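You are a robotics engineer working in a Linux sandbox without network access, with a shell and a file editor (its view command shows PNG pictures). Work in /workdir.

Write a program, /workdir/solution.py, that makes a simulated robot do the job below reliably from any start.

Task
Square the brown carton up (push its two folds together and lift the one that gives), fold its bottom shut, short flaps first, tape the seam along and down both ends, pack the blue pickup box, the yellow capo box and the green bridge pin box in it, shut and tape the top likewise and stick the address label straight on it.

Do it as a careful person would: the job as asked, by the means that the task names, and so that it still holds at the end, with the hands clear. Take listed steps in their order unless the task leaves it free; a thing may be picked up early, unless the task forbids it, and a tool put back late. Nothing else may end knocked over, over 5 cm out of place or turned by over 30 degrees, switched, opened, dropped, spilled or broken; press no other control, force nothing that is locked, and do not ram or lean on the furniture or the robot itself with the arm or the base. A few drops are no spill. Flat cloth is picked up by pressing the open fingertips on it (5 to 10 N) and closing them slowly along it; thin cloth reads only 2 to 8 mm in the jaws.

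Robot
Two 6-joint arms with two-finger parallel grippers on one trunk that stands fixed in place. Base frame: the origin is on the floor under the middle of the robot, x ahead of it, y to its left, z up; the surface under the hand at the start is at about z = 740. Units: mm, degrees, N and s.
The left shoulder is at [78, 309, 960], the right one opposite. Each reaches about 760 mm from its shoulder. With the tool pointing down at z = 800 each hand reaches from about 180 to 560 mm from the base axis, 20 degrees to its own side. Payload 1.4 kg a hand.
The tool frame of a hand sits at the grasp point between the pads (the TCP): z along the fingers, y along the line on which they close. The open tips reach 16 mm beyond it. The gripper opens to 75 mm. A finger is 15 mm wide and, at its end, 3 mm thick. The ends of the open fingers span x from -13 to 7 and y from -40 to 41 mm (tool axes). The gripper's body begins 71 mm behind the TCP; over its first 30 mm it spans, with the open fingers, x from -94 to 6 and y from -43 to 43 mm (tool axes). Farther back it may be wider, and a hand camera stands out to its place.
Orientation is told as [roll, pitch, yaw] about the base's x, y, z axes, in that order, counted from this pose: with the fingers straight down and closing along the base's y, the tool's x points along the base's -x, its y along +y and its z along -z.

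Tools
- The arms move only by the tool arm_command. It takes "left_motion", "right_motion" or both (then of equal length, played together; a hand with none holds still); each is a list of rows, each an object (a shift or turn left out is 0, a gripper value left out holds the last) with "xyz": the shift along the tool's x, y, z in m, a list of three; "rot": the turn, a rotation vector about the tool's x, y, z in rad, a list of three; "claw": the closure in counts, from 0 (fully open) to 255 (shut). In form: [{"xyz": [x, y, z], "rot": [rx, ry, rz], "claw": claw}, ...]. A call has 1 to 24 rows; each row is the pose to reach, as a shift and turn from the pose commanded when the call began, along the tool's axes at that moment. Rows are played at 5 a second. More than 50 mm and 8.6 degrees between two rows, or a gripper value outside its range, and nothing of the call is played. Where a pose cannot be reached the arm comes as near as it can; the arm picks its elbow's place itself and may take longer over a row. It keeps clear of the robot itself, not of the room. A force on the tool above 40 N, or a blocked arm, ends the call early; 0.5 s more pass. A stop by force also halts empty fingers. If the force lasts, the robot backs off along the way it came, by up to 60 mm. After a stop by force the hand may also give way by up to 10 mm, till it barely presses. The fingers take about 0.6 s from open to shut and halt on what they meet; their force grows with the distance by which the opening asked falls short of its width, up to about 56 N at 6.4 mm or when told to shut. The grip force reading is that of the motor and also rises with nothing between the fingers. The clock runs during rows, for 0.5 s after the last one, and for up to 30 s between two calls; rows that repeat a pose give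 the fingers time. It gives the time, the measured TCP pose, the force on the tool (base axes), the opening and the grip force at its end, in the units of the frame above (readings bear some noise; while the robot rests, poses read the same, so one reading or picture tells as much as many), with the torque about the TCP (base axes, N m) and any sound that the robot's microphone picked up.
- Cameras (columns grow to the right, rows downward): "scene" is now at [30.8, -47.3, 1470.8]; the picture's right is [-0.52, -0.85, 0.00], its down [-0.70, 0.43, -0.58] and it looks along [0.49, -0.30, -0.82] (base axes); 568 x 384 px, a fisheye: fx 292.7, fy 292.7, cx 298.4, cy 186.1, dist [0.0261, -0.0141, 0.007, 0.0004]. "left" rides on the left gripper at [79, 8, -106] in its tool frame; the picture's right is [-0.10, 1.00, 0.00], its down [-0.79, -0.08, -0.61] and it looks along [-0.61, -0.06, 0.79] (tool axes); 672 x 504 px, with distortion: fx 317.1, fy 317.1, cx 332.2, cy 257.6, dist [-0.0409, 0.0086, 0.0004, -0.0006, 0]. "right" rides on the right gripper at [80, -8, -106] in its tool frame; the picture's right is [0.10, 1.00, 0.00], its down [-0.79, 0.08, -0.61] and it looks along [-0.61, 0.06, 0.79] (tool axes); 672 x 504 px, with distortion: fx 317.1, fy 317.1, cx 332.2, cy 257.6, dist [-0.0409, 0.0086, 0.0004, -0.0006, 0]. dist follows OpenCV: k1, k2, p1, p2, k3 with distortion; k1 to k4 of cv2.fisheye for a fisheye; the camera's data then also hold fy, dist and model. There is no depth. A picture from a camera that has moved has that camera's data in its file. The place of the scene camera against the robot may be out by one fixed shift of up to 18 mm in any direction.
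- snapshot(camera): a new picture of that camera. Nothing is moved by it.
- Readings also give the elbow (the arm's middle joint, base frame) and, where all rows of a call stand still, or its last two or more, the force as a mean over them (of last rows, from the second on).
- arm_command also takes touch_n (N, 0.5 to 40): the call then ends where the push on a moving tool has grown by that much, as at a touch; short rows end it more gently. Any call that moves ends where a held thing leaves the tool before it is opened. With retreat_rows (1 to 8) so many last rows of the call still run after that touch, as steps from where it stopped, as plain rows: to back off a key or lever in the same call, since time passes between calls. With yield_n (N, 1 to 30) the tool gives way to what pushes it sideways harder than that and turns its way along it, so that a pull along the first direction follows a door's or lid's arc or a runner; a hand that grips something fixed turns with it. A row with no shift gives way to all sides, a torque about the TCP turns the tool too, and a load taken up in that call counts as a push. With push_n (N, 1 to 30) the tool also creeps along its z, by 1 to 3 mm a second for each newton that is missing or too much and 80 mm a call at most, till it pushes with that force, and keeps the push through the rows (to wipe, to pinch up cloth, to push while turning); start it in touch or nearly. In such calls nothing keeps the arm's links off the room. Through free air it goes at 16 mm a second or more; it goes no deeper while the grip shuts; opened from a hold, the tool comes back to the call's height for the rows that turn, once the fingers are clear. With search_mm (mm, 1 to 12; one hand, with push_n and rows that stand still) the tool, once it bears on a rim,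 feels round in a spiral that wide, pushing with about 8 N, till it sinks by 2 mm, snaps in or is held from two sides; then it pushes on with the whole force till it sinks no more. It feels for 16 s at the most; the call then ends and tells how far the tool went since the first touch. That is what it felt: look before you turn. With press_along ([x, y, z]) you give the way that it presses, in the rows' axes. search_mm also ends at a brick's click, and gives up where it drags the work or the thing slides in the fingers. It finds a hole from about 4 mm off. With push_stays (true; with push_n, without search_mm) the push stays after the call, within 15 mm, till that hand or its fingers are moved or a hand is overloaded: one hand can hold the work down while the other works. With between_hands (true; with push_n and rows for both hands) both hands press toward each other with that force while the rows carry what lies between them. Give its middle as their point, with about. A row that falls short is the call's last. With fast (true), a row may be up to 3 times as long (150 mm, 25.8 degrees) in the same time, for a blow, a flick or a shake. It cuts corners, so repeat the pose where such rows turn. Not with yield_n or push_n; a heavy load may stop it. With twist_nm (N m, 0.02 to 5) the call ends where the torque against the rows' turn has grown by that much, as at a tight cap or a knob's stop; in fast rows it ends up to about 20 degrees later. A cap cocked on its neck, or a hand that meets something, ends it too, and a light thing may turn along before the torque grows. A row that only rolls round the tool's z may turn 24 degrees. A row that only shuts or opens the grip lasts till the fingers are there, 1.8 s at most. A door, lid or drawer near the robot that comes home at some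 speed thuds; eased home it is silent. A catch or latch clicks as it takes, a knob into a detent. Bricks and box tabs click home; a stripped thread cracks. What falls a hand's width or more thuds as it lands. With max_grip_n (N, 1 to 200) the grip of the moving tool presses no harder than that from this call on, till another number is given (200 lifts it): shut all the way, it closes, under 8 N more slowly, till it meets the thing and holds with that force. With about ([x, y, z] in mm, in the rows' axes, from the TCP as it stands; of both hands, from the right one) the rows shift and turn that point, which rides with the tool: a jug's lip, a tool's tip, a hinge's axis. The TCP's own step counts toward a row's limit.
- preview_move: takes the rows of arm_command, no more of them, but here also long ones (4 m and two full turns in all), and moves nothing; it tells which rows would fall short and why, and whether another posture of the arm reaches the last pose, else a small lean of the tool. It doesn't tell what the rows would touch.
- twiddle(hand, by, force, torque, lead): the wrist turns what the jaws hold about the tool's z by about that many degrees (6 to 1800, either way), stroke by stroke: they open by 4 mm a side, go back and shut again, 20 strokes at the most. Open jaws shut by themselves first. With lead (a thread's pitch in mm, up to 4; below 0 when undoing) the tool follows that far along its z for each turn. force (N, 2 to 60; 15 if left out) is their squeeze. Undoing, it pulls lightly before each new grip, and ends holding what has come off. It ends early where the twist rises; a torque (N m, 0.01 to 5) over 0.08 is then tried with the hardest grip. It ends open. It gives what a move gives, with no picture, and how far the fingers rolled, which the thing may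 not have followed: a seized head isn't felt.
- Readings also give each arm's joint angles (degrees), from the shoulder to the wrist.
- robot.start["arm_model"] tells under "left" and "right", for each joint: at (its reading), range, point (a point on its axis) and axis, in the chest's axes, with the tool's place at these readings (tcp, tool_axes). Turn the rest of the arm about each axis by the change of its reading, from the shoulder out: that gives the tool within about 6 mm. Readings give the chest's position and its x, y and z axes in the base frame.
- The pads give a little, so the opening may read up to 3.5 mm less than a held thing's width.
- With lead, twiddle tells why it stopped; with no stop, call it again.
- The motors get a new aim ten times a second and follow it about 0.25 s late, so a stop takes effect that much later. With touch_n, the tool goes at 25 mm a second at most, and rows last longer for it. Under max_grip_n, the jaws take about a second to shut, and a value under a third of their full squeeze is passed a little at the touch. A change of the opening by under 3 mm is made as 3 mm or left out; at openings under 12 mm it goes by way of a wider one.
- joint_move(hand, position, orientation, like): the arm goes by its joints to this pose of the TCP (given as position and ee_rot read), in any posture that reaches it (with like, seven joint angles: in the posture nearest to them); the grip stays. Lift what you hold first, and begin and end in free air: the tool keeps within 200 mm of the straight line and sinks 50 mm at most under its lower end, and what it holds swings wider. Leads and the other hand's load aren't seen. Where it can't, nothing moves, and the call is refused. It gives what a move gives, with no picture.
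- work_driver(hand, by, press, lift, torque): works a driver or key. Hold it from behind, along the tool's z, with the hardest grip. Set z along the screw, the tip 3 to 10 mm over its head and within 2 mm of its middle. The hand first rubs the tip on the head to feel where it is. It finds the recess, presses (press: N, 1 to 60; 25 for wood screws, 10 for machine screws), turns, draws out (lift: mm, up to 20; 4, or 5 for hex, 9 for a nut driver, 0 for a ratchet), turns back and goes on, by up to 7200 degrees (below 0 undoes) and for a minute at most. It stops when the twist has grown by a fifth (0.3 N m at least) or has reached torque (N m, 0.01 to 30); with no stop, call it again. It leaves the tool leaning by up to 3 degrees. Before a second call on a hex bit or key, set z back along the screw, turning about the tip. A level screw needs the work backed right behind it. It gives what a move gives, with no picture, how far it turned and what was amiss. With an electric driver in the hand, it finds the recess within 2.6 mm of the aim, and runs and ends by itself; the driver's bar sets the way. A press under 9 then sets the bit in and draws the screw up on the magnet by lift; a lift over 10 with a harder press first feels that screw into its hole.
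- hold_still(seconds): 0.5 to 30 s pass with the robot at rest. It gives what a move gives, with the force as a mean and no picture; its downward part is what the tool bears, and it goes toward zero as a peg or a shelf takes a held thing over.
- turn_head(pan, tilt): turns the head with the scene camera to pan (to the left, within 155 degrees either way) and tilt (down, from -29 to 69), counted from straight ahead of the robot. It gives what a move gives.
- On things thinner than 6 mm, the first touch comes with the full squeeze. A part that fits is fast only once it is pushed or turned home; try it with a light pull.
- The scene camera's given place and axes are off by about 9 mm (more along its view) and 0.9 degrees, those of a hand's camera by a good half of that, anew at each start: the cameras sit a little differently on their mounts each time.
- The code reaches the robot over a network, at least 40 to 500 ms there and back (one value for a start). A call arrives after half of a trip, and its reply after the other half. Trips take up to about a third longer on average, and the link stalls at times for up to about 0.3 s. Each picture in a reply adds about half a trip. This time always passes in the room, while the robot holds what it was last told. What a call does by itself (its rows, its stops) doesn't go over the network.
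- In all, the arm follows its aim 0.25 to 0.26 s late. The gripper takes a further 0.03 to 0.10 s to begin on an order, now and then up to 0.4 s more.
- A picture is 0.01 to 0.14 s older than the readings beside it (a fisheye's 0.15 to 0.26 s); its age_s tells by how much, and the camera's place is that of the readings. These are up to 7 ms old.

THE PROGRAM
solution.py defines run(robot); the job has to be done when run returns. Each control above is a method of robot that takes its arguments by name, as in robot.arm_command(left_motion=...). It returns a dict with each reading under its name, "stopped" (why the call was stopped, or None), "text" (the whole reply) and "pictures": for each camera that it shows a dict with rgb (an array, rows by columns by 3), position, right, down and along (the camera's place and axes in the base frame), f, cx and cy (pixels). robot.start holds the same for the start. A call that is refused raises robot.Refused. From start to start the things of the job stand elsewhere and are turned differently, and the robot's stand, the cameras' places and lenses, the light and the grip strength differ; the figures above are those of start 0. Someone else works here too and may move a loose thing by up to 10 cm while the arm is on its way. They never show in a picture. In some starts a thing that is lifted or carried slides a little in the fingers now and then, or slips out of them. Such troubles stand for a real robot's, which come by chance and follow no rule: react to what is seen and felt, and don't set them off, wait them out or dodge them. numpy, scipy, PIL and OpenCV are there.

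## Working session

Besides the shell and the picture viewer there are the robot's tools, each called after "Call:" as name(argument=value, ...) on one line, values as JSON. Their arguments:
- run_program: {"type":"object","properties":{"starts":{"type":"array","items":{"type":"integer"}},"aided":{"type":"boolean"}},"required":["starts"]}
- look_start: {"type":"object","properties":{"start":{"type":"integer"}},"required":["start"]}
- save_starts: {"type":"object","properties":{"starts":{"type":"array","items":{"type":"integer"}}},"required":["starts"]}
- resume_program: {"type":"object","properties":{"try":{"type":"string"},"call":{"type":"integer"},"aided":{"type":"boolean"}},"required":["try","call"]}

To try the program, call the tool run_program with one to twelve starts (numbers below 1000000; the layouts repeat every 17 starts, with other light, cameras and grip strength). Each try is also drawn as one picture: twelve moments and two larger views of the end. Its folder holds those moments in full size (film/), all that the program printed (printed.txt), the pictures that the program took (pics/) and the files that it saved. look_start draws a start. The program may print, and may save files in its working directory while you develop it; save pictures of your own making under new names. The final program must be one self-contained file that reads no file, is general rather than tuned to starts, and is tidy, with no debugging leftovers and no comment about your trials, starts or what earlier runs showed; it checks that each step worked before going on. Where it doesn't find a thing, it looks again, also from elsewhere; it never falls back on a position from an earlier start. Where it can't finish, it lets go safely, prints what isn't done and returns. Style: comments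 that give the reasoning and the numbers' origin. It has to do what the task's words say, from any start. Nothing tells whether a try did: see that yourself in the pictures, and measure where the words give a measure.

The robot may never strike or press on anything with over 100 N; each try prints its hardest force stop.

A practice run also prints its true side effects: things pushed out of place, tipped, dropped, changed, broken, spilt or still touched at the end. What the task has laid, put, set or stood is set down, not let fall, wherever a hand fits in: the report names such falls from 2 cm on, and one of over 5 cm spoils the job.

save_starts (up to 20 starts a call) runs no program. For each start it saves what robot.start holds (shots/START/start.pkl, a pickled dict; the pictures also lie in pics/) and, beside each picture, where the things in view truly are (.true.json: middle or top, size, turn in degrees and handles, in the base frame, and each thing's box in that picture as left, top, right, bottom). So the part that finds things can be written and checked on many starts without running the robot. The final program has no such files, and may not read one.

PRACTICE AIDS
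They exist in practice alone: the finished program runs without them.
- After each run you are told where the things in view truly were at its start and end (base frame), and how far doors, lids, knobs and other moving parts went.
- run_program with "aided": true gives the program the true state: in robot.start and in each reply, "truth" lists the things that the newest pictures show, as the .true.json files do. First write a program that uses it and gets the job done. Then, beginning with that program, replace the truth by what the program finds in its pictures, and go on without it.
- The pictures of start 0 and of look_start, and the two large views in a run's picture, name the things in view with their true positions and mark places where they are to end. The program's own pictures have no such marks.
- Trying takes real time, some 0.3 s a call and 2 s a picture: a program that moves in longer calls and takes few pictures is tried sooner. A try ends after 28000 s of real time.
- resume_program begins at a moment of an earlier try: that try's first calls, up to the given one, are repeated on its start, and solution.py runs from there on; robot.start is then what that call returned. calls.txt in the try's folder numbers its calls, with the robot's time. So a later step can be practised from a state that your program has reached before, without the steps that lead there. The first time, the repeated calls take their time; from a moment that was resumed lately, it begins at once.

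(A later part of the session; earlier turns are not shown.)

```bash
cd /workdir && cat src/a_core.py
```

```text
import collections
import functools
import itertools
import pickle  #dev

import cv2
import numpy as np
from scipy.optimize import least_squares
from scipy.spatial.distance import cdist
from scipy.spatial.transform import Rotation

X, Y, Z = np.eye(3)
NONE = np.zeros(3)
TABLE = 740.0


class Trouble(Exception):
    """A step did not come off, and going on would do harm."""


class Unreachable(Trouble):
    """No posture of the arm can do a step from where the things are."""


# ---------------------------------------------------------------- geometry

def unit(v):
    return np.asarray(v, float) / np.linalg.norm(v)


def cosd(a):
    return np.cos(np.radians(a))


def sind(a):
    return np.sin(np.radians(a))


def atan2d(y, x):
    return np.degrees(np.arctan2(y, x))


def wrap(a, period=360):
    return (a + period / 2) % period - period / 2


def rot_x(a):
    c, s = cosd(a), sind(a)
    return np.array([[1, 0, 0], [0, c, -s], [0, s, c]])


def rot_y(a):
    c, s = cosd(a), sind(a)
    return np.array([[c, 0, s], [0, 1, 0], [-s, 0, c]])


def rot_z(a):
    c, s = cosd(a), sind(a)
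    return np.array([[c, -s, 0], [s, c, 0], [0, 0, 1]])


def turn(vector):
    """The rotation about a vector by its length in degrees."""
    return cv2.Rodrigues(np.radians(np.asarray(vector, float)))[0]


def turn_of(R):
    return np.degrees(Rotation.from_matrix(R).as_rotvec())


def rpy(roll, pitch, yaw):
    """Tool axes for the robot's roll, pitch and yaw (all 0: fingers down)."""
    return rot_z(yaw) @ rot_y(pitch) @ rot_x(roll) @ np.diag([-1.0, 1.0, -1.0])


def axes(z, x):
    """Axes with this z, and with x as near the given one as can be."""
    z = unit(z)
    x = unit(x - z * (z @ x))
    return np.column_stack([x, np.cross(z, x), z])


def cross_matrix(v):
    return np.cross(np.eye(3), v[..., None, :])


# -------------------------------------------------------------------- arms

# Lengths in mm, from robot.start["arm_model"] and matched to the pose readings.
UPPER_ARM, FOREARM, WRIST_LINK = 264.0, np.array([245.0, 0, 60]), 74.0
WRIST_TO_TCP = np.array([44.0, 0, 166.3])           # in tool axes
TOOL_IN_WRIST = np.array([[0, 0, 1.0], [0, 1, 0], [-1, 0, 0]])
JOINT_LOW = np.array([-148, -88, 2, -88, 2, -118.0])
JOINT_HIGH = np.array([173, 118, 175, 88, 178, 118.0])
JOINT_LOW[2] = 20       # the elbow is straight at 14 degrees, and near there the arm is hard to steer
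# The joints are springs (N m/rad: torque read over lag) with dry friction, which leaves
# each of them short of its aim by this many degrees.
JOINT_SPRING = np.array([80, 80, 80, 10, 10, 10.0])
JOINT_STICK = np.array([0.2, 0.62, 0.56, 0.42, 0.48, 0.36])
MOST_LEAD = 110.0   # an arm that stays about 120 mm short of its command counts as blocked
TIP = 16.0          # the fingertips reach so far beyond the TCP
OPEN = 75.0


class Pose:
    """A place of the tool, with what it is to exert there: a force (N) and a moment (N m)."""

    def __init__(self, p, R, force=NONE, moment=NONE):
        self.p, self.R = np.array(p, float), R
        self.force, self.moment = np.array(force, float), np.array(moment, float)

    def shifted(self, by):
        return Pose(self.p + by, self.R, self.force, self.moment)

    def pushing(self, force, at=None):
        """The same place with one more force, which acts at the given point."""
        lever = NONE if at is None else (at - self.p) / 1000
        return Pose(self.p, self.R, self.force + force, self.moment + np.cross(lever, force))

    def toward(self, other, t):
        R = self.R @ turn(t * turn_of(self.R.T @ other.R))
        return Pose(self.p + t * (other.p - self.p), R, self.force + t * (other.force - self.force),
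                    self.moment + t * (other.moment - self.moment))

    def apart(self, other):
        return np.linalg.norm(other.p - self.p), np.linalg.norm(turn_of(self.R.T @ other.R))


def tip_at(point, R):
    return Pose(point - TIP * R[:, 2], R)


class Arm:
    """One arm: its geometry, its errors as calibrated, and what it was last told."""

    def __init__(self, name):
        self.name, self.side = name, 1 if name == "right" else -1
        self.base = np.array([60.0, -300 * self.side, 960])
        self.offset, self.shift = np.zeros(6), np.zeros(3)      # true = read + these
        self.camera = None                  # the hand camera's place and axes in the tool frame
        self.q = self.width = None          # joints and opening as read
        self.told = None                    # the commanded pose, from which the rows count
        self.goal = None                    # where the tool is meant to be, truly
        self.heading, self.trim = np.zeros(6), np.zeros(6)
        self.load = None                    # balls (x, y, z, radius) round what the hand carries
        self.weight, self.weight_at = 0.0, NONE     # its weight (N), and where that acts, in the tool frame

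    def chain(self, q):
        """Points on the six joint axes, the axes, and the tool's pose, for ideal joints."""
        R = rot_z(self.side * q[0])
        points, along = [self.base, self.base + 20 * R[:, 0]], [self.side * Z, R[:, 1]]
        for angle, link in ((q[1], UPPER_ARM * Z), (q[2] - 90, FOREARM), (q[3], WRIST_LINK * X)):
            R = R @ rot_y(angle)
            points.append(points[-1] + R @ link)
            along.append(R[:, 1])
        along[-1] = -self.side * R[:, 2]
        R = R @ rot_z(-self.side * (q[4] - 90))
        points.append(points[-1])
        along.append(self.side * R[:, 0])
        R = R @ rot_x(self.side * q[5]) @ TOOL_IN_WRIST
        return np.array(points), np.array(along), Pose(points[-1] + R @ WRIST_TO_TCP, R)

    def solve(self, p, R):
        """Ideal joints for a pose, elbow up; far outside the limits where it is out of reach."""
        wrist = p - R @ WRIST_TO_TCP - self.base
        yaw = atan2d(wrist[1], wrist[0])
        M = rot_z(-yaw) @ R @ TOOL_IN_WRIST.T
        swing, dip = np.degrees(np.arcsin(np.clip(M[1, 0], -1, 1))), atan2d(-M[2, 0], M[0, 0])
        M = rot_z(-swing) @ rot_y(-dip) @ M
        out = np.hypot(wrist[0], wrist[1]) - 20 - WRIST_LINK * cosd(dip)
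        up = wrist[2] + WRIST_LINK * sind(dip)
        span = np.hypot(out, up)
        cosine = (UPPER_ARM ** 2 + span ** 2 - FOREARM @ FOREARM) / (2 * UPPER_ARM * span)
        if abs(cosine) > 1:
            return JOINT_HIGH + 30 + 100 * (abs(cosine) - 1)
        shoulder = 90 - atan2d(up, out) - np.degrees(np.arccos(cosine))
        forearm = atan2d(FOREARM[2], FOREARM[0]) - atan2d(up - UPPER_ARM * cosd(shoulder),
                                                          out - UPPER_ARM * sind(shoulder))
        return np.array([self.side * yaw, shoulder, forearm - shoulder + 90, dip - forearm,
                         90 - self.side * swing, self.side * atan2d(M[2, 1], M[1, 1])])

    def pose_at(self, q):
        """The tool's true pose where the joints read q."""
        return self.chain(q + self.offset)[2].shifted(self.shift)

    def joints_for(self, pose):
        """What the joints read when the tool is truly at this pose."""
        return self.solve(pose.p - self.shift, pose.R) - self.offset

    @property
    def pose(self):
        return self.pose_at(self.q)

    def jacobian(self, q):
        points, along, tool = self.chain(q)
        return np.hstack([np.cross(along, (tool.p - points) / 1000), along]).T

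    def wind_up(self, pose, q):
        """How far the joints must be told beyond q for their springs to bear the load and exert the pose's push."""
        if self.weight:
            pose = pose.pushing(self.weight * Z, pose.p + pose.R @ self.weight_at)
        if not (pose.force.any() or pose.moment.any()):
            return np.zeros(6)
        jacobian = self.jacobian(q)
        wound = jacobian.T @ np.r_[pose.force, pose.moment] / JOINT_SPRING
        return np.degrees(wound) * min(1, MOST_LEAD / (1e-9 + 1000 * np.linalg.norm(jacobian[:3] @ wound)))

    def lead(self, pose):
        """How many millimetres the command for a pose lies beyond it."""
        q = self.joints_for(pose)
        return self.pose_at(q + self.wind_up(pose, q)).apart(pose)[0]

    def force_at(self, point):
        """The force that the tool exerts at a point, from how far the joints lag behind their command."""
        idle = self.wind_up(self.pose, self.q)
        lag = self.solve(self.told.p, self.told.R) - self.q - JOINT_STICK * self.heading - self.trim - idle
        per_newton = np.column_stack([self.wind_up(self.pose.pushing(axis, point), self.q) - idle for axis in np.eye(3)])
        return np.linalg.lstsq(per_newton / JOINT_STICK[:, None], lag / JOINT_STICK, rcond=None)[0]

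    def room(self, pose):
        """Degrees left to the nearest joint limit, at the pose and at the command for it."""
        q = self.joints_for(pose)
        both = np.array([q, q + self.wind_up(pose, q)])
        return min((both - JOINT_LOW).min(), (JOINT_HIGH - both).min())

    def command_for(self, pose):
        """The pose to command so that the tool comes to this one, with its load and friction."""
        q = self.joints_for(pose)
        step = q - self.joints_for(self.goal)
        self.heading = np.clip(self.heading + step / 0.15, -1, 1)
        self.goal = pose
        q = q + self.wind_up(pose, q) + JOINT_STICK * self.heading + self.trim
        return self.chain(np.clip(q, JOINT_LOW + 0.3, JOINT_HIGH - 0.3))[2]

    def line(self, poses, speed, spin=35.0):
        """Rows from the present goal straight through the poses, at so many mm and degrees a second."""
        rows, last = [], self.goal
        for pose in poses:
            mm, degrees = last.apart(pose)
            newtons = np.linalg.norm(pose.force - last.force)
            n = int(np.ceil(max(5 * mm / speed, 5 * degrees / spin, newtons / 2.5, 1e-6)))
            rows += [last.toward(pose, (i + 1) / n) for i in range(n)]
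            last = pose
        return rows

    def swing(self, first, last, step=38.0, angle=7.0):
        """Rows from one pose to another with all joints turning evenly."""
        a, b = self.joints_for(first), self.joints_for(last)
        probe = [self.pose_at(a + (b - a) * t) for t in np.linspace(0, 1, 9)]
        gaps = np.array([p.apart(q) for p, q in zip(probe, probe[1:])]).max(0)
        n = int(np.ceil(8 * max(gaps[0] / step, gaps[1] / angle, 1e-6)))
        rows = []
        for t in np.arange(1, n + 1) / n:
            at, load = self.pose_at(a + (b - a) * t), first.toward(last, t)
            rows.append(Pose(at.p, at.R, load.force, load.moment))
        return rows


def claw(width):
    return int(np.clip(round(255 * (1 - width / OPEN)), 0, 255))


class Body:
    """The robot, moved in true poses."""

    def __init__(self, robot):
        self.robot = robot
        self.left, self.right = self.arms = Arm("left"), Arm("right")
        self.head = (NONE, np.eye(3))       # the scene camera's error, in its own axes
        self.greys = {}                     # each camera's colour cast and brightness
        self.heard = []
        self.take(robot.start)
        self.start_afresh()
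        self.adrift = False                 # whether the commanded poses are known only roughly

    def take(self, reply):
        self.reply = reply
        for arm in self.arms:
            read = Pose(reply[arm.name + "_position"], rpy(*reply[arm.name + "_ee_rot"]))
            arm.q, arm.width = arm.solve(read.p, read.R), reply[arm.name + "_grip_width"]
        for line in reply["text"].splitlines():
            if line.startswith("heard: "):
                self.heard += line[7:].split(", ")

    def start_afresh(self):
        """At the start and after any stop, both arms count their rows from where they are read."""
        self.adrift = True
        for arm in self.arms:
            arm.told, arm.goal = arm.chain(arm.q)[2], arm.pose
            arm.heading, arm.trim = np.zeros(6), np.zeros(6)

    def pin_down(self):
        """Makes the commanded poses certain again by giving them outright; for hands in free air."""
        for arm in self.arms if self.adrift else ():
            position, angles = self.reply[arm.name + "_position"], self.reply[arm.name + "_ee_rot"]
            self.take(self.robot.joint_move(hand=arm.name, position=list(position), orientation=list(angles),
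                                            like=list(self.reply[arm.name + "_joint angles"])))
            DEV.note('pinned', arm.name, arm.told.p - position, arm.chain(arm.q)[2].p - position)  #dev
            arm.told, arm.goal = Pose(position, rpy(*angles)), arm.pose
        self.adrift = False

    def play(self, paths, widths=None, **options):
        """Plays a list of poses for each arm, together."""
        for arm, path in paths.items():
            if min(arm.room(pose) for pose in path) < -2:
                DEV.note('dry', 'unreachable', [(i, len(path), p.p, arm.joints_for(p).round()) for i, p in enumerate(path) if arm.room(p) < -2][::3])  #dev
                raise Unreachable(f"the {arm.name} arm cannot reach")
        aims = [{arm: arm.command_for(path[min(i, len(path) - 1)]) for arm, path in paths.items()}
                for i in range(max(map(len, paths.values())))]
        while aims:
            aims = self.send(aims, widths or {}, options)

    def send(self, aims, widths, options):
        """Makes one call toward the aims, which are poses to command, and returns those that are left."""
        last, motions = {arm: arm.told for arm in aims[0]}, collections.defaultdict(list)
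        for _ in range(24):
            mm, degrees = np.max([last[arm].apart(aim) for arm, aim in aims[0].items()], 0)
            parts = int(max(mm / 48, degrees / 8.3)) + 1        # a row may be 50 mm and 8.6 degrees
            last = {arm: last[arm].toward(aim, 1 / parts) for arm, aim in aims[0].items()}
            for arm, pose in last.items():
                motions[arm.name + "_motion"].append(
                    {"xyz": (arm.told.R.T @ (pose.p - arm.told.p) / 1000).tolist(),
                     "rot": np.radians(turn_of(arm.told.R.T @ pose.R)).tolist(),
                     **({"claw": claw(widths[arm])} if arm in widths else {})})
            aims = aims[parts == 1:]
            if not aims:
                break
        self.take(self.robot.arm_command(**motions, **options))
        for arm, pose in last.items():
            arm.told = pose
        DEV.moved(self, last)  #dev
        stopped = self.reply["stopped"]
        if stopped and "left the tool" in stopped and all(arm.load is None for arm in last):
            # A flap has slid from between the fingers, which does no harm.
            wanted, self.adrift = {arm: arm.told for arm in self.arms}, True
            for arm in self.arms:
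                arm.told = arm.chain(arm.q)[2]
            return [wanted] + [{**wanted, **aim} for aim in aims]
        if stopped or "out of reach" in self.reply["text"]:
            self.start_afresh()
            for arm in () if stopped else self.arms:
                # The command is now some way short of a row. The motors' torque tells about where.
                wrench = np.r_[self.reply[arm.name + "_contact_force"], self.reply[arm.name + "_wrist_torque"]]
                arm.told = arm.chain(arm.q - np.degrees(arm.jacobian(arm.q).T @ wrench / JOINT_SPRING))[2]
            raise Trouble(stopped or "an arm fell short")
        return aims

    def move(self, goals, speed=150.0, spin=35.0, widths=None, **options):
        """Moves arms in straight lines, each to a pose or through a list of them."""
        paths = {arm: arm.line(goal if isinstance(goal, list) else [goal], speed, spin)
                 for arm, goal in goals.items()}
        self.play(paths, widths, **options)

    def settle(self, *arms, within=1.2):
        """Takes out what the joints still lack of their goals; for tools that touch nothing."""
        for attempt in range(5):
            off = [arm for arm in arms if max(np.array(arm.pose.apart(arm.goal)) * [1, 2]) > within]
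            if not off:
                break
            for arm in off if attempt else ():      # the first time, they may only be late
                error = arm.joints_for(arm.goal) - arm.q
                worth = abs(error) > 0.08
                # A joint that overshot has to cross its whole friction band first.
                arm.trim += worth * error * np.where(error * arm.heading > 0, 1.0, 0.4)
                arm.heading = np.where(worth, np.sign(error), arm.heading)
            self.play({arm: [arm.goal] * 2 for arm in off})

    def grip(self, widths, **options):
        self.play({arm: [arm.goal] * 4 for arm in widths}, widths, **options)

    def look(self, camera):
        picture = self.robot.snapshot(camera=camera)
        DEV.looked(self, camera, picture)  #dev
        return View(picture["pictures"][camera], self, camera)
```

```bash
cd /workdir && cat src/e_bench.py src/i_run.py
```

```text
# ------------------------------------------------------- the robot at its bench

STATION = 816.0     # from the station's left border to its right one


def stowed(arm):
    """A pose beside the trunk, from which the arm hides nothing of the table."""
    return Pose([90, -560 * arm.side, 950], rpy(0, 0, -120 if arm.side > 0 else 85))


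def lookout(arm):
    """A pose from which a hand's camera sees the carton from its side, and the head's camera sees past the arm."""
    sight = ((200, -460, 1070), (430, -260, 930), -20) if arm.side > 0 else ((200, 220, 1120), (430, -160, 880), -60)
    return aimed(*sight, arm)


def leaning(toward, by, camera):
    """Tool axes with the fingers leaning from straight down, and the camera on the given side."""
    return axes(sind(by) * unit(toward) - cosd(by) * Z, np.asarray(camera, float))


def touching(spot, inward, R):
    """The pose at which the foremost edge of the shut fingertips meets a face at this spot."""
    return tip_at(spot - (abs(inward @ R[:, :2]) @ [7.5, 3]) * inward, R)


def poking(spot, way, R, width=0):
    """The pose at which the fingertips' foremost corner, going this way, is at the spot."""
    return tip_at(spot - R[:, :2] @ (np.sign(way @ R[:, :2]) * [7.5, 3 + width / 2]), R)


class Bench:
    """What is known of the things on the table, the looks that keep it true, and moves that keep clear of them."""

    def __init__(self, robot):
        self.body = Body(robot)
        self.left, self.right = self.body.arms
        self.carton = self.expected = None      # as last seen, and as the step under way is to leave it
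        self.taped = set()                      # its ends that are
        self.boxes, self.packed = {}, {}        # the boxes on the table; those in the carton, in its axes
        self.gun = self.gun_home = self.held = None     # held: the gun's pose in the right hand, while it is there
        self.label = self.feeder = self.leaflet = None
        self.front = self.border = None         # x of the table's edge, y of the station's left border

    def other(self, arm):
        return self.left if arm is self.right else self.right

    def shape(self, arm, width=None):
        return Shape(arm, arm.width if width is None else width, arm.load)

    def things(self, without=()):
        """Blocks for all that stands in the station, other than the carton and what is in it."""
        blocks = [box for name, box in self.boxes.items() if name not in without]
        blocks += [block for name, block in (("feeder", self.feeder), ("leaflet", self.leaflet)) if block and name not in without]
        return blocks + (gun_blocks(self.gun) if self.gun and not self.held and "gun" not in without else [])

    def neighbours(self):
        """Blocks for the stations on both sides: low things from just beyond the borders, and leaflets like ours."""
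        sides = ((self.border, 1), (self.border - STATION, -1))
        return ([Block([self.front + 300, y + 230 * out, TABLE + 25], np.eye(3), [600, 400, 50]) for y, out in sides] +
                [Block([self.leaflet.p[0], y + 280 * out, self.leaflet.p[2]], rot_z(-90) @ rot_x(-27), [500, 60, 297]) for y, out in sides])

    def around(self, carton=None, without=(), other=None):
        """The obstacles: the things, the carton (as it is, or as given) and maybe another arm."""
        return Obstacles(self.things(without) + self.neighbours() + (carton or self.carton).blocks(without), other)

    # ---------------------------------------------------------------- moving

    def travel(self, goals, widths=None, exact=True):
        """Takes arms by free ways to their goals, one after the other."""
        for arm, goal in goals.items():
            other = self.other(arm)
            shape = self.shape(arm, max((widths or {}).get(arm, 0), arm.width))
            for refuge, idle in ((lookout, other in list(goals)[1:]), (stowed, max(other.goal.apart(lookout(other))) < 3)):
                if idle and Obstacles([], (self.shape(other), other.goal)).spare(shape, goal) < (-3 if refuge is lookout else 25):
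                    self.travel({other: refuge(other)}, exact=False)
            if max(arm.goal.apart(goal)) > 3 or widths:
                arm.trim = np.zeros(6)
                rows = route(shape, self.around(other=(self.shape(other), other.goal)), arm.goal, goal)
                self.body.play({arm: rows + rows[-1:]}, widths)
        if exact:
            self.body.settle(*goals)

    def approach(self, poses, widths, recheck=None):
        """Brings hands just short of a thing, looks whether it is still there, and corrects them by what is seen.

        poses is a function that gives each hand's pose from what is known at the time.
        """
        self.travel(poses(), widths, exact=False)
        (recheck or self.recheck_carton)(self.glance(*poses()))
        self.body.move(poses(), speed=60)
        self.body.settle(*poses())

    def seize(self, arm, what, least, most, **options):
        """Shuts the jaws, and makes sure by their opening that the thing is between them."""
        self.body.grip({arm: 0}, **options)
        if arm.width > most:
            self.body.grip({arm: 0})
        DEV.note('seize', what, arm.width, self.body.reply[arm.name + '_grip_force'])  #dev
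        if not least <= arm.width <= most:
            raise Trouble(f"the {arm.name} hand has no proper hold of the {what}")

    # ---------------------------------------------------------------- looking

    def glance(self, *arms):
        return [self.body.look(name) for name in ("scene", *(arm.name for arm in arms))]

    def look_from(self, arm, eyes, target):
        """A list with a picture of the target from the first of the eyes that the hand's camera gets to, or an empty one."""
        other = self.other(arm)
        shape, around = self.shape(arm), self.around(other=(self.shape(other), other.goal))
        for eye, roll in itertools.product(eyes, (0, 30, -30, 60, -60)):
            pose = aimed(eye, target, roll, arm)
            if arm.room(pose) > 6 and around.spare(shape, pose) > 20:
                self.travel({arm: pose}, exact=False)
                return [self.body.look(arm.name)]
        return []

    def survey(self):
        """Calibrates the arms and cameras, and finds everything."""
        body = self.body
        body.take(body.robot.turn_head(pan=-15, tilt=55))
        body.play({arm: arm.swing(arm.goal, stowed(arm)) for arm in body.arms})
        views = [body.look("scene")]
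        for arm in body.arms:
            for sight in SURVEY[arm.name]:
                pose = aimed(*sight, arm)
                body.play({arm: arm.swing(arm.goal, pose) + [pose]})
                views.append(body.look(arm.name))
            body.play({arm: arm.swing(arm.goal, stowed(arm))})
        spots = calibrate(body, views)
        self.carton = Carton([400, -150, TABLE + CARD], rot_z(-90), 2)
        self.update(views, guess=True)
        # The pictures alone leave the height of it all open by some millimetres; the table settles it.
        heights = [box.p[2] - box.half[2] for box in self.boxes.values()] + [self.carton.lowest - 1]
        error = (np.median(heights) - TABLE) * Z
        body.head = (body.head[0] - error @ views[0].given.R, body.head[1])
        for arm in body.arms:
            arm.shift = arm.shift - error
            arm.goal = arm.pose
        for view in views:
            view.p = view.p - error
        self.update(views)
        self.leaflet = find_leaflet(spots - error, views)
        self.front, self.border = find_station(views, self.things())
        DEV.surveyed(self, error)  #dev

    def update(self, views, guess=False):
        """Finds all things anew. Those that don't show are taken to be where they were. Tells if the carton showed."""
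        carton = find_carton(views, [like for like in (self.carton, self.expected) if like], self.taped, self.things(), guess)
        self.carton, self.expected = carton or self.carton, None if carton else self.expected
        walls = self.carton.blocks()
        for name in BOXES:
            if name not in self.packed:
                box = find_box(views, name, walls + self.things([name]), self.boxes.get(name))
                self.boxes.update({name: box} if box else {})
        self.gun = find_gun(views, walls + self.things(["gun"]), self.gun) or self.gun
        self.gun_home = self.gun_home or self.gun
        if self.label or not self.feeder:
            self.label = find_label(views, walls + self.things(["feeder"]), self.label) or self.label
            self.feeder = self.label and feeder_under(self.label)
        return bool(carton)

    def watch(self, thoroughly=False):
        """Steps back and looks at the station from three sides; if that won't do, from more."""
        self.travel({arm: lookout(arm) for arm in self.body.arms}, exact=False)
        self.body.pin_down()
        views = self.glance(*self.body.arms)
        if thoroughly or not self.update(views):
            for arm, eyes, target in ((self.left, ((330, 160, 1130), (280, 200, 1130)), (500, 20, 760)),
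                                      (self.right, ((350, -480, 1120), (300, -450, 1130)), (480, -440, 760))):
                views += self.look_from(arm, eyes, target)
                self.travel({arm: lookout(arm)}, exact=False)
            if not self.update(views):
                raise Trouble("the carton is not to be seen")
        DEV.watched(self, 'watch')  #dev
        return views

    def recheck_carton(self, views, strict=True):
        """Corrects the carton's place by pictures from close by."""
        hand = self.right.pose
        carried = gun_blocks(Pose(hand.p + hand.R @ self.held.p, hand.R @ self.held.R)) if self.held else []
        carton, share = fit_carton(views, self.carton, self.taped, self.things() + carried, 6)
        shift = np.linalg.norm(carton.middle - self.carton.middle)
        DEV.note('recheck', round(share, 2), carton.middle - self.carton.middle)  #dev
        if share > SURE - 0.1 and shift < 22:
            self.carton = carton
        elif strict:
            raise Trouble("the carton is not where it was")
        DEV.watched(self, 'close')  #dev

    def spot(self, carton, ys, yaws, hardship=lambda carton: 0, without=()):
        """A free place for the standing carton, near to where the arms work best.

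        ys and yaws give that place at 350, 410 and 470 mm from the robot.
        """
        things, places = self.things(["leaflet", *without]), []
        for x, shift, twist in itertools.product(range(345, 500, 12), range(-45, 61, 15), (0, -8, 8)):
            y, yaw = (np.interp(x, (350, 410, 470), values) for values in (ys, yaws))
            places.append((abs(x - 415) / 150 + max(0, 362 - x) / 20 + abs(shift) / 70 + abs(twist) / 20, x, y + shift, yaw + twist))
        best = (np.inf, None)
        for cost, *place in sorted(places):
            if cost < best[0]:
                there = carton.placed(*place)
                cost += max(0, self.front - 5 - min(there.wall(side).skin()[:, 0].min() for side in there.SIDES)) / 12
            if cost < best[0]:
                cost += max(0, 14 - room_between(there.blocks(), [self.leaflet])) / 5 + max(0, 40 - room_between(there.blocks(), things)) / 35
            if cost < best[0]:
                best = min(best, (cost + hardship(there), there), key=lambda found: found[0])
        DEV.note('dry spot', round(best[0], 2), brief(best[1], False))  #dev
        return best[1]


# --------------------------------------------------------------------- the job

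class Job(Packer):
    """Chooses each step by what it sees, so that one that failed comes up again."""

    def __init__(self, robot):
        super().__init__(robot)
        self.tries, self.labelled = collections.Counter(), False

    def parking(self, which):
        name = f"move the gun for the {which}"
        if self.tries[name] < 3:
            goal = self.gun_spot()
            yield name, gun_apart(self.gun, goal) > (20, 35, 50)[self.tries[name]] or self.gun_room(self.gun) < 2, lambda: self.shift_gun(goal)

    def closing(self, end):
        """The steps that shut and tape an end: the name of each, whether it is due, and how to do it."""
        carton, which = self.carton, "top" if end > 0 else "bottom"
        angles = {side: carton.flaps[side, end] for side in carton.SIDES}

        def placing(work, goal):
            name = f"place the carton for {work}"
            return name, self.tries[name] < 2 and off_place(carton, goal) > 35, lambda: self.slide(goal)

        yield from self.parking(which)
        if max(angles["front"], angles["back"]) < 30:
            for arm in (self.right, self.left):
                yield f"fold the {arm.name} {which} flap", angles[arm.name] < 66, lambda: self.fold_short(arm)
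            for side in ("left", "right"):      # below 80 degrees, a short flap jams the long ones
                name = f"crease the {side} {which} flap"
                yield name, angles[side] < (180, 82, 76, 76, 76)[self.tries[name]], lambda: self.crease(side)
        for side in (carton.far_side, carton.near_side):
            name = f"fold the {side} {which} flap"
            if angles[side] < (41, 35, 30, 30, 30)[self.tries[name]]:
                yield placing(f"its long {which} flaps", self.spot_for_long_flaps(carton))
                yield name, True, lambda: self.fold_long(side)
        yield placing(f"taping its {which}", self.spot(carton, *FOR_TAPE))
        yield f"tape the {which}", True, self.tape

    def steps(self):
        """All steps that are left, in their order."""
        carton = self.carton
        if not self.taped:
            if carton.roll == LYING:
                yield from self.parking("bottom")
                name = "square the carton up"
                yield name, carton.square < (74 if self.tries[name] < 2 else 55), lambda: self.square_up((0, 0, 1.3, -1.3, 0)[self.tries[name]])
                yield "stand the carton up", True, lambda: self.stand_up(self.tries["stand the carton up"] < 3)
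            yield "turn the bottom up", carton.roll != BOTTOM_UP, lambda: self.tip_over(BOTTOM_UP)
            yield from self.closing(-1)
        if 1 not in self.taped:
            yield f"turn the carton from {carton.roll} degrees", carton.roll != UPRIGHT, lambda: self.tip_over(UPRIGHT)
            for name in BOXES:
                yield "pack the " + name, name not in self.packed, lambda: self.pack(name, self.tries["pack the " + name] < 2)
                if len(self.packed) == 1 and self.tries["make room"] < 3:
                    yield "make room", self.behind_seam(self.contents()[name])[1] > -19, lambda: self.shove(name)
            yield from self.closing(1)
        yield "stick the label on", not self.labelled, self.stick_label
        if gun_apart(self.gun, self.gun_home) > 25:
            goal = self.spot(carton, *FOR_SHORT_FLAPS)
            name = "make room for the gun"
            yield name, self.tries[name] < 2 and room_between(carton.blocks(), gun_blocks(self.gun_home)) < 35, lambda: self.slide(goal)
            yield "put the gun back", True, lambda: self.shift_gun(self.gun_home)

    def let_go(self):
        """After a step was broken off: slackens the arms, backs them off, and sets down what they carry."""
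        body = self.body
        for arm in body.arms:
            if arm.load is not None and arm.width < 12:     # it has slipped out
                arm.load, arm.weight, self.held = None, 0.0, None if arm is self.right else self.held
        body.move({arm: arm.pose for arm in body.arms})
        for arm in body.arms:
            if arm.load is None:
                body.grip({arm: max(arm.width + 12, 20)}, max_grip_n=200)
            shape, around = self.shape(arm), self.around()
            ways = [arm.goal.shifted(50 * unit(up * Z - back * arm.goal.R[:, 2])) for up, back in ((0.3, 1), (1, 1), (1, 0))]
            ways = [way for way in ways if arm.room(way) > 0]
            if ways and around.spare(shape, arm.goal) < 15:
                body.move({arm: max(ways, key=lambda way: around.spare(shape, way))}, speed=50)
        for arm in body.arms:
            if arm.load is None:
                self.travel({arm: lookout(arm)}, exact=False)
        for arm in body.arms:
            if self.held and arm is self.right:
                self.put_gun_down()
            elif arm.load is not None:
                self.travel({arm: self.carried[2].shifted(55 * Z)})
                self.put(arm, self.carried[2], 55 * Z)

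    def work(self):
        """Does the job. Returns the step that it gave up on, if any."""
        shaken = False
        while True:
            try:
                if shaken:
                    self.let_go()
                self.watch(thoroughly=shaken)
                name, step = next(((name, step) for name, due, step in self.steps() if due), (None, None))
                if not name or self.tries[name] >= 4:
                    return name
                self.tries[name] += 1
                DEV.step(self, name)  #dev
                shaken = False
                step()
                if self.expected:
                    self.carton, self.expected = self.expected, self.carton
            except (Trouble, self.body.robot.Refused) as trouble:
                print(f"{trouble}; letting go and looking again")
                DEV.note(DEV.n, 'TROUBLE', trouble)  #dev
                shaken += 1
                if shaken > 4:
                    return "get its hands free"
```

```bash
cd /workdir && cat src/g_tape.py; cat dev/l.sh
```

```text
# ------------------------------------------------------------------ taping

def shifted_gun(gun, by, degrees):
    """The lying gun, shifted, and turned about its middle."""
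    R = rot_z(degrees) @ gun.R
    return Pose(gun.p + by + (gun.R - R) @ GUN_MIDDLE, R)


def gun_offset(gun, goal):
    return goal.p + goal.R @ GUN_MIDDLE - gun.p - gun.R @ GUN_MIDDLE, wrap(yaw_of(goal.R) - yaw_of(gun.R))


def gun_apart(gun, goal):
    """How far the gun is from the goal, in mm; a degree counts as two."""
    shift, degrees = gun_offset(gun, goal)
    return max(np.linalg.norm(shift[:2]), 2 * abs(degrees))


def tape_shown(views, carton, others):
    """Which share of its right leg, of the seam and of its left leg shows tape; 1 for a part that is hidden.

    The tape has the hue of the bare card beside it, but twice its saturation; seen very slantwise, 1.25 times.
    """
    edge, shares = LONG / 2 + CARD + np.pi / 2 * ROLLER, []
    for first, last in ((-edge - 32, -edge - 5), (-LONG / 2 + 5, LONG / 2 - 5), (edge + 6, edge + 33)):
        line = np.array([roller + (ROLLER - 1) * press for roller, press in (on_seam(carton, s) for s in np.arange(first, last, 5))])
        spots = line[:, None] + np.array([-12, 0, 12, -50, 50])[:, None] * np.cross(carton.way, Z)
        shown, taped = np.zeros((2, len(line)), bool)
        for view in views:
            seen, saturation = view.sees(spots, carton.blocks() + others), sample(view.colours[1], view.pixels(spots))
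            if seen[:, 3:].sum() > 3:
                shown |= seen[:, :3].all(1)
                taped |= seen[:, :3].all(1) & (saturation[:, :3].mean(1) > 1.14 * np.median(saturation[:, 3:][seen[:, 3:]]))
        shares.append(taped[shown].mean() if shown.sum() > 2 else 1.0)
        DEV.note('      tape', shown.sum(), taped.sum())  #dev
    return shares


class Taper(Folder):
    """The steps with the tape gun."""

    def recheck_gun(self, views):
        gun = find_gun(views, self.carton.blocks(), self.gun)
        if not gun or np.linalg.norm(gun_offset(self.gun, gun)[0]) > 20:
            raise Trouble("the gun is not where it was")
        self.gun = gun
        DEV.watched(self, 'gun')  #dev

    def at_handle(self, gun, up=0.0):
        """The right hand's pose for taking the gun, with the camera toward its head: only so can the wrist stand it up."""
        return wielding(gun_in_tool(SLANT), gun.p + up * Z, gun.R)

    def gun_room(self, gun):
        return min(self.right.room(self.at_handle(gun, up)) for up in (0, 80))

    def gun_spot(self):
        """A place for the gun that is out of the carton's way, and at which the wrist can turn round to take it."""
        upright = self.carton.folded(90).placed(0, 0, 0, UPRIGHT)
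        cartons = [self.carton, self.spot_for_long_flaps(upright, ["gun"]), self.spot(upright, *FOR_TAPE, without=["gun"])]
        near, spots = self.things(["gun"]) + [carton.wall(side) for carton in cartons for side in carton.SIDES], []
        for dx, dy in itertools.product(range(-180, 91, 30), range(-150, 61, 30)):
            turned = (shifted_gun(self.gun, np.array([dx, dy, 0]), degrees) for degrees in range(0, 100, 3))
            spots += itertools.islice((gun for gun in turned if self.gun_room(gun) > (3 if dx == dy == 0 and gun_apart(gun, self.gun) < 1 else 8)), 1)

        def cost(gun):
            return (gun_apart(self.gun, gun) / 300 + max(0, 50 - room_between(gun_blocks(gun), near)) / 30 +
                    max(0, 10 - room_between(gun_blocks(gun), self.neighbours())) / 8 +
                    max(0, self.front + 75 - (gun.p + gun.R @ GUN_MIDDLE)[0]) / 10)
        if not spots:
            raise Unreachable("no way to take the gun")
        DEV.note('dry', 'gun spot', gun_offset(self.gun, min(spots, key=cost)), round(min(map(cost, spots)), 2))  #dev
        return min(spots, key=cost)

    def shift_gun(self, goal):
        """Drags the gun over the table by its handle, with the camera toward the robot."""
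        body, arm = self.body, self.right

        def grasp(t, up, along, pitch):
            shift, degrees = gun_offset(self.gun, goal)
            gun = shifted_gun(self.gun, t * shift * [1, 1, 0], t * degrees)
            return Pose(gun.p + gun.R @ [along, *HANDLE[1:]] + up * Z, gun.R @ rpy(0, pitch, 0))

        shape, free = self.shape(arm, 50), self.around(without=["gun"])
        beside = [Obstacles(gun_blocks(gun)[1:]) for gun in (self.gun, goal)]
        how = best_of([((-200 - how[0]) / 150 + abs(how[1] + 15) / 100, shape,
                        [(grasp(t, up, *how), around) for t in (0, 1) for up in (0, 60) for around in (free, beside[t])], how)
                       for how in itertools.product((-200, -215, -235), (0, -8, -15, -25, -35))], "drag the gun")
        self.approach(lambda: {arm: grasp(0, 60, *how)}, {arm: 50}, self.recheck_gun)
        body.move({arm: grasp(0, 0, *how)}, speed=50)
        self.seize(arm, "gun", 16, 27)
        body.move({arm: [grasp(t, 0, *how).pushing(2 * Z) for t in np.linspace(0, 1, 6)] + [grasp(1, 0, *how)]}, speed=50, spin=20)
        body.settle(arm, within=3)
        body.grip({arm: 50})
        body.move({arm: grasp(1, 60, *how)}, speed=80)
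        self.gun = goal

    def hold_gun(self, held):
        self.held, arm = held, self.right
        arm.load = np.column_stack([held.p + GUN_BALLS[:, :3] @ held.R.T, GUN_BALLS[:, 3]])
        arm.weight, arm.weight_at = GUN_WEIGHT, held.p + held.R @ GUN_MIDDLE

    def take_gun(self):
        body, arm = self.body, self.right
        self.approach(lambda: {arm: self.at_handle(self.gun, 70)}, {arm: 60}, self.recheck_gun)
        body.move({arm: self.at_handle(self.gun)}, speed=50)
        body.settle(arm, within=2)
        self.seize(arm, "gun", 16, 27)
        self.hold_gun(gun_in_tool(SLANT))
        DEV.in_hand(self, 'taken')  #dev
        body.move({arm: [self.at_handle(self.gun, up) for up in (0, 80)]}, speed=60)

    def put_gun_down(self):
        body, arm = self.body, self.right
        grasp = wielding(self.held, self.gun.p, self.gun.R)
        self.travel({arm: grasp.shifted(60 * Z)})
        DEV.in_hand(self, 'back')  #dev
        body.move({arm: [grasp.shifted(8 * Z)]}, speed=50)
        body.move({arm: [grasp, grasp.pushing(-arm.weight * Z, grasp.p + grasp.R @ arm.weight_at)]}, speed=15)
        arm.load, arm.weight, self.held = None, 0.0, None
        body.move({arm: grasp})
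        body.grip({arm: 55})
        body.move({arm: grasp.shifted(70 * Z)}, speed=80)

    def fingertips(self, s, w, above, force, lean, heading, roll):
        """The left hand's pose with its fingertips on the shut face, s mm along the seam and w mm behind it."""
        way = self.carton.way
        toward, tip = -rot_z(heading) @ way, self.carton.middle + s * way + w * np.cross(way, Z) + (FACE + above) * Z
        return touching(tip, -Z, leaning(toward, lean, -toward) @ rot_z(roll)).pushing(-force * Z, tip)

    def shut(self):
        return self.carton.bent({(side, self.carton.upper_end): 90 for side in Carton.SIDES})

    def hold_shut(self):
        """Presses both long flaps down with the left hand, a fingertip on each; the jaws close as they sink."""
        body, arm = self.body, self.left
        shape, around = self.shape(arm, OPEN), self.around(self.shut())
        lean = best_of([(lean / 100, shape, [(self.fingertips(60, 0, *step, lean, 0, 0), around) for step in ((70, 0), (0, 14))], lean)
                        for lean in (42, 46, 52, 60)], "hold the flaps shut")
        self.approach(lambda: {arm: self.fingertips(60, 0, 75, 0, lean, 0, 0)}, {arm: OPEN})
        for above, force, width in ((42, 0, OPEN), (25, 5, 62), (13, 8, 44), (3, 12, 28), (0, 14, 18)):
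            body.move({arm: self.fingertips(60, 0, above, force, lean, 0, 0)}, speed=30, widths={arm: width})
        DEV.watched(self, 'shut', arm)  #dev
        if abs(arm.pose.p[2] - arm.goal.p[2]) > 14:
            raise Trouble("the long flaps don't go down together")
        self.expected, self.carton = self.carton, self.shut()

    def rolling(self, s, lean, force, gap=0.0):
        roller, press = on_seam(self.carton, s)
        return wielding(self.held, roller - gap * press, gun_axes(self.carton.way, lean)).pushing(force * press, roller)

    def lay_strip(self):
        """Lays one strip: up the right end, along the seam and down the left end.

        The tape sticks under 4 N or more. On an edge that push would throw the soft arm off its way,
        so the roller goes round the edges just clear of them.
        """
        body, left, right = self.body, self.left, self.right
        top, edge = LONG / 2 + CARD - 10, LONG / 2 + CARD + np.pi / 2 * ROLLER
        wall, foot = edge + 12, edge + LEG
        aside = Pose([330, 380, 1080], rpy(0, -30, 10))

        def roll(*steps, speed=30):
            rows = right.line([self.rolling(*step) for step in steps], speed)
            body.play({right: rows, left: [hold.pushing(-0.6 * row.force * [1, 1, 0]) for row in rows]} if hold.force.any() else {right: rows})
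            DEV.rolled(self, steps[-1])  #dev

        def beyond(s):
            """How far the roller is from where it should be."""
            return right.pose.p + right.pose.R @ self.held.p - on_seam(self.carton, s)[0]

        def feel(s, lean):
            """Rests the roller on a face, too lightly to stick, and so learns where that face is."""
            body.settle(right)
            for _ in range(5):
                roll((s, lean, 0), (s, lean, 2), speed=15)
                press = on_seam(self.carton, s)[1]
                farther = beyond(s) @ press
                self.carton = self.carton.moved(self.carton.middle + farther * press, self.carton.R)
                if abs(farther) < 3:
                    return
            raise Trouble("the roller does not find the carton")

        def round_edge(first, last, leans):
            roll((first, leans[0], 0, 0), *[(s, lean, 0, 6) for s, lean in zip(np.linspace(first, last, 5), np.linspace(*leans, 5))])

        def let_go():
            body.move({left: [Pose(left.pose.p, left.goal.R), Pose(left.pose.p + 45 * unit(Z - left.goal.R[:, 2]), left.goal.R)]}, speed=60)

        self.travel({right: self.rolling(-foot, -5, 0, 50)}, exact=False)
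        DEV.in_hand(self, 'upright')  #dev
        self.hold_shut()
        hold = left.goal
        body.move({right: self.rolling(-foot, -5, 0, 10)}, speed=60)
        feel(-foot, -5)
        roll((-foot, -5, 6), (-wall, -5, 6))
        round_edge(-wall, -top, (-5, 0))
        feel(-top, 0)
        roll((-top, 0, 7), (0, 5, 7))
        # Half of the strip holds the flaps. The left hand makes room, and comes back behind the gun.
        let_go()
        last_leg = [self.rolling(s, 49, force) for s, force in ((top, 0), (wall, 6), (foot, 6))]
        shape, behind = self.shape(left, 0), self.around(other=(self.shape(right), *last_leg))
        how = best_of([(abs(how[0] - 50) / 300 + how[1] / 200 + how[2] / 100 + abs(how[3] + 30) / 300 + abs(how[4]) / 600, shape,
                        [(self.fingertips(*how[:2], above, force, *how[2:]), behind) for above, force in ((0, 13), (30, 0))], how)
                       for how in itertools.product((50, 85, 15), (32, 45, 58), (46, 54, 62, 75), range(-70, -9, 15), range(-90, 46, 45))],
                      "steady the carton")
        self.travel({left: aside}, {left: 0}, exact=False)
        hold = left.goal
        roll((top, 35, 7))
        roll((top, 35, 2), (top, 49, 1))
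        self.travel({left: self.fingertips(*how[:2], 30, 0, *how[2:])})
        body.move({left: [self.fingertips(*how[:2], 0, force, *how[2:]) for force in (0, 14)]}, speed=25)
        hold = left.goal
        round_edge(top, wall + 3, (49, 49))
        for _ in range(3):
            if beyond(wall + 3)[2] > 4.5:       # it rests on the edge: the carton has crept along with it
                self.carton = self.carton.moved(self.carton.middle + 6 * self.carton.way, self.carton.R)
                roll((wall - 6, 49, 0, 6), (wall + 3, 49, 0, 6))
        feel(wall + 3, 49)
        roll((wall + 3, 49, 5), (foot + 5, 49, 5))
        roll((foot + 5, 33, 5))     # below 41 degrees the blade bears on the wall, and cuts
        roll((foot + 5, 45, 0), (foot + 5, 45, 0, 10))
        let_go()
        self.travel({left: aside}, exact=False)
        body.move({right: self.rolling(foot, 30, 0, 35).shifted(90 * Z)}, speed=80)
        self.expected = None

    def tape(self):
        self.take_gun()
        self.lay_strip()
        self.put_gun_down()
        views, carton = self.watch(), self.carton
        end = carton.middle - LONG / 2 * carton.way
        views += self.look_from(self.right, [end - far * carton.way + [back, 0, up] for far, back, up in
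                                             ((230, -40, 150), (200, -100, 160), (180, -160, 170), (160, -200, 200))], end)
        shares = tape_shown(views, self.shut(), self.things())
        DEV.note('tape', np.round(shares, 2).tolist(), collections.Counter(self.body.heard))  #dev
        if min(shares) > 0.7 and min(carton.flaps[side, carton.upper_end] for side in ("front", "back")) > 70:
            self.taped.add(carton.upper_end)
            self.carton = self.shut()
#!/bin/bash
# l.sh run [width] : compact log
cut -c1-${2:-190} /workdir/runs/$1/log.txt | sed 's/; the commanded pose.*//; s/\[ */[/g; s/  */ /g' | grep -v '^dry spot\|^dry gun spot\|^route [a-z]* 0.0\|^box\|^gun \[\|^label \[[-0-9]*\.\|^carton\|^calib\|^leaflet\|^recheck 0.[7-9]\|^recheck 1\|^pinned\|^seize flap 2\|^choose .* \(1.0\|0.[3-9]\)'
```

```bash
cd /workdir && for s in 1 9; do echo "#### $s"; dev/l.sh 095_start$s 170 | tail -60; done
```

```text
#### 1
 238 astride r err [-4 1 -7] F [0 0 -3]
240 STOP stopped in row 3 (right hand): the held thing left the tool
 249 watch [414 -235 867] y-84 r270 sq87 FB3 RB95 BB-7 LB92 | err [1 0 0] [0 0 1] sq0 
== 249 fold the back bottom flap #1 (431 s)
 252 close [416 -234 864] y-85 r270 sq88 RB95 BB-6 LB89 | err [3 1 -3] [0 0 0] sq0 
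 261 rolled l err [2 1 8] F [1 -1 -7]
 268 watch [413 -230 866] y-84 r270 sq88 FB3 RB90 BB43 LB91 | err [2 1 0] [0 0 0] sq0 
== 268 fold the front bottom flap #1 (450 s)
 271 close [414 -232 866] y-84 r270 sq88 RB89 BB41 LB88 | err [3 -1 0] [0 0 0] sq0 
 280 rolled l err [2 2 5] F [0 -1 -8]
 291 watch [408 -213 865] y-60 r270 sq87 FB41 RB87 BB41 LB87 | err [2 2 -1] [0 0 0] sq-1 
== 291 tape the bottom #1 (473 s)
 295 gun gun err [-3 -4 4]
seize gun 22.0 59.7
 305 in hand taken centre [4 3 -4] handle [4 3 -3] tilt 0 0 w 22.0
 310 in hand upright centre [2 -3 3] handle [2 -2 7] tilt 92 90 w 22.0
 313 close [408 -211 867] y-60 r270 sq88 FB42 RB87 BB41 LB87 | err [1 4 1] [0 0 0] sq0 
 323 shut l err [-4 5 -5] F [1 -1 -14]
 327 roll [-182 -5 2] err [-3 0 0] w 22.0 L [-4 5 -5] 0
 328 roll [-182 -5 2] err [0 0 -1] w 22.0 L [-5 5 -6] 0
 329 roll [-144 -5 6] err [4 -2 -4] w 22.0 L [-4 4 -5] 2
 330 roll [-104 0 0 6] err [0 2 1] w 22.0 L [-5 5 -6] 2
 331 roll [-104 0 2] err [-1 2 1] w 22.0 L [-5 5 -6] 3
 332 roll [0 5 7] err [-8 -1 -1] w 22.0 L [-5 5 -6] 6
 336 roll [104 35 7] err [-5 -3 -1] w 22.0 L [-1 2 0] 11
 337 roll [104 49 1] err [0 0 -1] w 22.0 L [-1 2 0] 11
 345 roll [147 49 0 6] err [-2 -2 8] w 22.0 L [0 2 -7] 11
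 346 roll [147 49 0 6] err [-1 -1 1] w 22.0 L [0 2 -7] 11
 350 roll [147 49 2] err [-3 0 4] w 22.0 L [0 3 -8] 11
 351 roll [187 49 5] err [-2 2 8] w 22.0 L [0 3 -8] 13
352 TEXT ['heard: snap']
 352 roll [187 33 5] err [0 4 9] w 22.0 L [0 3 -8] 14
 353 roll [187 45 0 10] err [4 1 -2] w 22.0 L [-1 2 -7] 14
 364 in hand back centre [1 2 -5] handle [1 3 -5] tilt 0 0 w 22.0
 375 watch [409 -212 866] y-60 r270 sq88 FB79 RB88 BB88 LB88 | err [1 1 0] [0 0 0] sq0 TRUE FB90
 tape 6 6
 tape 42 42
 tape 6 6
tape [1.0, 1.0, 1.0] Counter({'rip': 13, 'snap': 1})
 381 watch [409 -213 867] y-60 r270 sq88 FB90 RB90 BB90 LB90 | err [1 0 1] [0 0 1] sq0 
== 381 turn the carton from 270 degrees #1 (589 s)
 388 close [408 -214 867] y-60 r270 sq88 FB90 RB90 BB90 LB90 | err [1 -1 1] [0 0 0] sq0 
 402 watch [377 -245 819] y-84 r180 sq88 FB90 FT-3 RB90 BB90 LB90 | err [2 0 1] [0 0 0] sq1 
== 402 turn the carton from 180 degrees #1 (612 s)
 409 close [376 -244 821] y-84 r180 sq87 FB90 RB90 BB90 LB90 | err [1 1 3] [0 0 0] sq-0 
 424 watch [405 -225 792] y-80 r90 sq88 FB90 RB90 BB90 BT3 LB90 | err [1 1 0] [0 0 0] sq0 
== 424 pack the blue pickup box #1 (637 s)
 428 blue pickup box err [-1 1 2]
434 TEXT ["right hand out of reach, approached as far as the arm can: row 2 (row 2: the arm would meet the robot's body; short by 11.0 mm and 0.0 degrees)"]
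434 TROUBLE an arm fell short
435 TEXT ["right hand out of reach, approached as far as the arm can: row 1 (row 1: the arm would meet the robot's body; short by 7.0 mm and 2.0 degrees)"]
435 TROUBLE an arm fell short
436 TEXT ["right hand out of reach, approached as far as the arm can: row 1 (row 1: the arm would meet the robot's body; short by 7.0 mm and 1.0 degrees)"]
436 TROUBLE an arm fell short
437 TEXT ["right hand out of reach, approached as far as the arm can: row 1 (row 1: the arm would meet the robot's body; short by 4.0 mm and 1.0 degrees)"]
437 TROUBLE an arm fell short
438 TEXT ["right hand out of reach, approached as far as the arm can: row 1 (row 1: the arm would meet the robot's body; short by 12.0 mm and 3.0 degrees)"]
438 TROUBLE an arm fell short
END get its hands free 438 646 clock 852.2
label [-255 23 -163] yaw -9.639432969080787 0 [76.0, 114.0, 0.0]
#### 9
choose fold a short flap 0.27 [] station 3/8 room 46 q[47 31 77 41 66 26] gap -2 to 19 [317 -169 954] by [7 -26 -45 0] other0 59 other1 40
 195 close [412 -148 865] y-87 r270 sq87 RB75 BB-6 BT-4 | err [2 0 -1] [0 0 0] sq-0 
choose fold a short flap 0.29 [] station 3/8 room 46 q[47 31 77 41 66 26] gap -2 to 19 [316 -168 954] by [7 -26 -45 0] other0 60 other1 41
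 203 close [391 -171 867] y-88 r270 sq87 RB77 BB-5 BT-4 | err [1 -1 0] [0 0 0] sq-0 
 208 push l err [-18 3 -6] F [2 0 -4] r err [0 -1 0] F [0 1 1]
 209 push l err [-14 5 -4] F [2 0 -3] r err [0 -1 0] F [0 0 1]
 210 push l err [0 6 -1] F [0 1 -3] r err [-2 -3 0] F [0 -2 1]
 depth -29
 211 push l err [-2 11 -11] F [-1 4 0] r err [-2 -4 0] F [0 -5 1]
 212 push l err [-4 0 -1] F [0 1 1]
 221 watch [391 -240 866] y-88 r270 sq91 RB75 BB-6 BT-4 LB85 | err [2 -1 0] [0 0 0] sq-0 
== 221 crease the left bottom flap #1 (409 s)
 224 close [392 -239 865] y-88 r270 sq90 RB74 BB-5 BT-4 LB83 | err [3 0 -1] [0 0 0] sq-1 
 231 astride r err [-5 -2 -9] F [0 0 -2]
 239 watch [392 -237 866] y-89 r270 sq87 RB74 BB-6 BT-4 LB101 | err [2 -1 0] [0 0 0] sq-0 
== 239 crease the right bottom flap #1 (426 s)
 242 close [391 -235 867] y-89 r270 sq87 RB74 BB-5 BT-4 LB102 | err [0 1 0] [0 0 0] sq0 
 246 astride r err [-2 1 -7] F [0 0 -2]
 254 watch [390 -239 866] y-88 r270 sq87 RB93 BB-6 BT-4 LB89 | err [1 -1 0] [0 0 0] sq-0 
== 254 fold the back bottom flap #1 (440 s)
 257 close [390 -239 864] y-89 r270 sq88 RB91 BB-3 BT-4 LB87 | err [2 0 -2] [0 0 0] sq0 
 264 rolled l err [1 0 7] F [2 -3 -6]
 271 watch [395 -234 866] y-87 r270 sq88 RB88 BB42 BT-4 LB89 | err [2 -1 0] [0 0 0] sq-0 
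== 271 fold the front bottom flap #1 (460 s)
 274 close [393 -235 866] y-88 r270 sq88 RB87 BB41 BT-4 LB89 | err [0 -1 0] [0 0 0] sq-0 
 282 rolled l err [-1 1 4] F [0 -1 -7]
 292 watch [364 -216 866] y-68 r270 sq89 FB42 RB87 BB42 BT-4 LB79 | err [2 -2 0] [0 0 0] sq0 TRUE LB90
== 292 tape the bottom #1 (482 s)
 296 gun gun err [0 -3 5]
seize gun 21.8 54.7
 308 in hand taken centre [1 0 -5] handle [1 1 -6] tilt 0 0 w 21.8
 313 in hand upright centre [4 -3 -1] handle [4 -1 0] tilt 91 90 w 21.8
 316 close [362 -214 867] y-68 r270 sq88 FB41 RB85 BB41 BT-4 LB82 | err [0 0 1] [0 0 0] sq-1 TRUE LB90
 325 shut l err [-4 4 -5] F [1 -1 -13]
 331 roll [-182 -5 2] err [-2 1 3] w 21.8 L [-4 4 -5] 0
 332 roll [-144 -5 6] err [3 -2 -2] w 21.8 L [-5 2 -4] 2
 333 roll [-104 0 0 6] err [-1 1 3] w 21.8 L [-5 4 -5] 2
 338 roll [-104 0 2] err [0 1 2] w 21.8 L [-5 4 -5] 2
 339 roll [0 5 7] err [-7 -3 0] w 21.8 L [-5 4 -5] 6
 343 roll [104 35 7] err [-8 -3 0] w 21.8 L [0 0 -1] 11
 344 roll [104 49 1] err [0 0 1] w 21.8 L [0 0 -1] 11
 350 roll [147 49 0 6] err [-25 -9 27] w 21.8 L [-2 2 -8] 12
 351 roll [147 49 0 6] err [-31 -13 27] w 21.8 L [-2 2 -8] 12
 352 roll [147 49 0 6] err [-36 -16 27] w 21.8 L [-2 2 -8] 12
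 353 roll [147 49 0 6] err [-41 -20 27] w 21.8 L [-1 2 -8] 12
357 TEXT ['heard: snap']
 359 roll [147 49 2] err [62 9 -48] w 21.8 L [-2 4 -8] 13
 360 roll [147 49 2] err [16 -7 -56] w 21.8 L [-2 4 -8] 13
361 TEXT ['right hand out of reach, approached as far as the arm can: row 6 (row 6: the arm would meet the other arm; short by 5.0 mm and 1.0 degrees)']
361 TROUBLE an arm fell short
365 TEXT ['right hand out of reach, approached as far as the arm can: row 2 (row 2: the arm would meet the other arm; short by 9.0 mm and 0.0 degrees)']
365 TROUBLE an arm fell short
368 TEXT ['right hand out of reach, approached as far as the arm can: row 3 (row 3: the arm would meet the other arm; short by 13.0 mm and 0.0 degrees)']
368 TROUBLE an arm fell short
372 TEXT ['right hand out of reach, approached as far as the arm can: row 3 (row 3: the arm would meet the other arm; short by 5.0 mm and 0.0 degrees)']
372 TROUBLE an arm fell short
375 TEXT ['right hand out of reach, approached as far as the arm can: row 2 (row 2: the arm would meet the other arm; short by 5.0 mm and 0.0 degrees)']
375 TROUBLE an arm fell short
END get its hands free 375 580 clock 731.1
label [-115 54 273] yaw -17.75057472852272 0 [76.0, 114.0, 0.0]
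```

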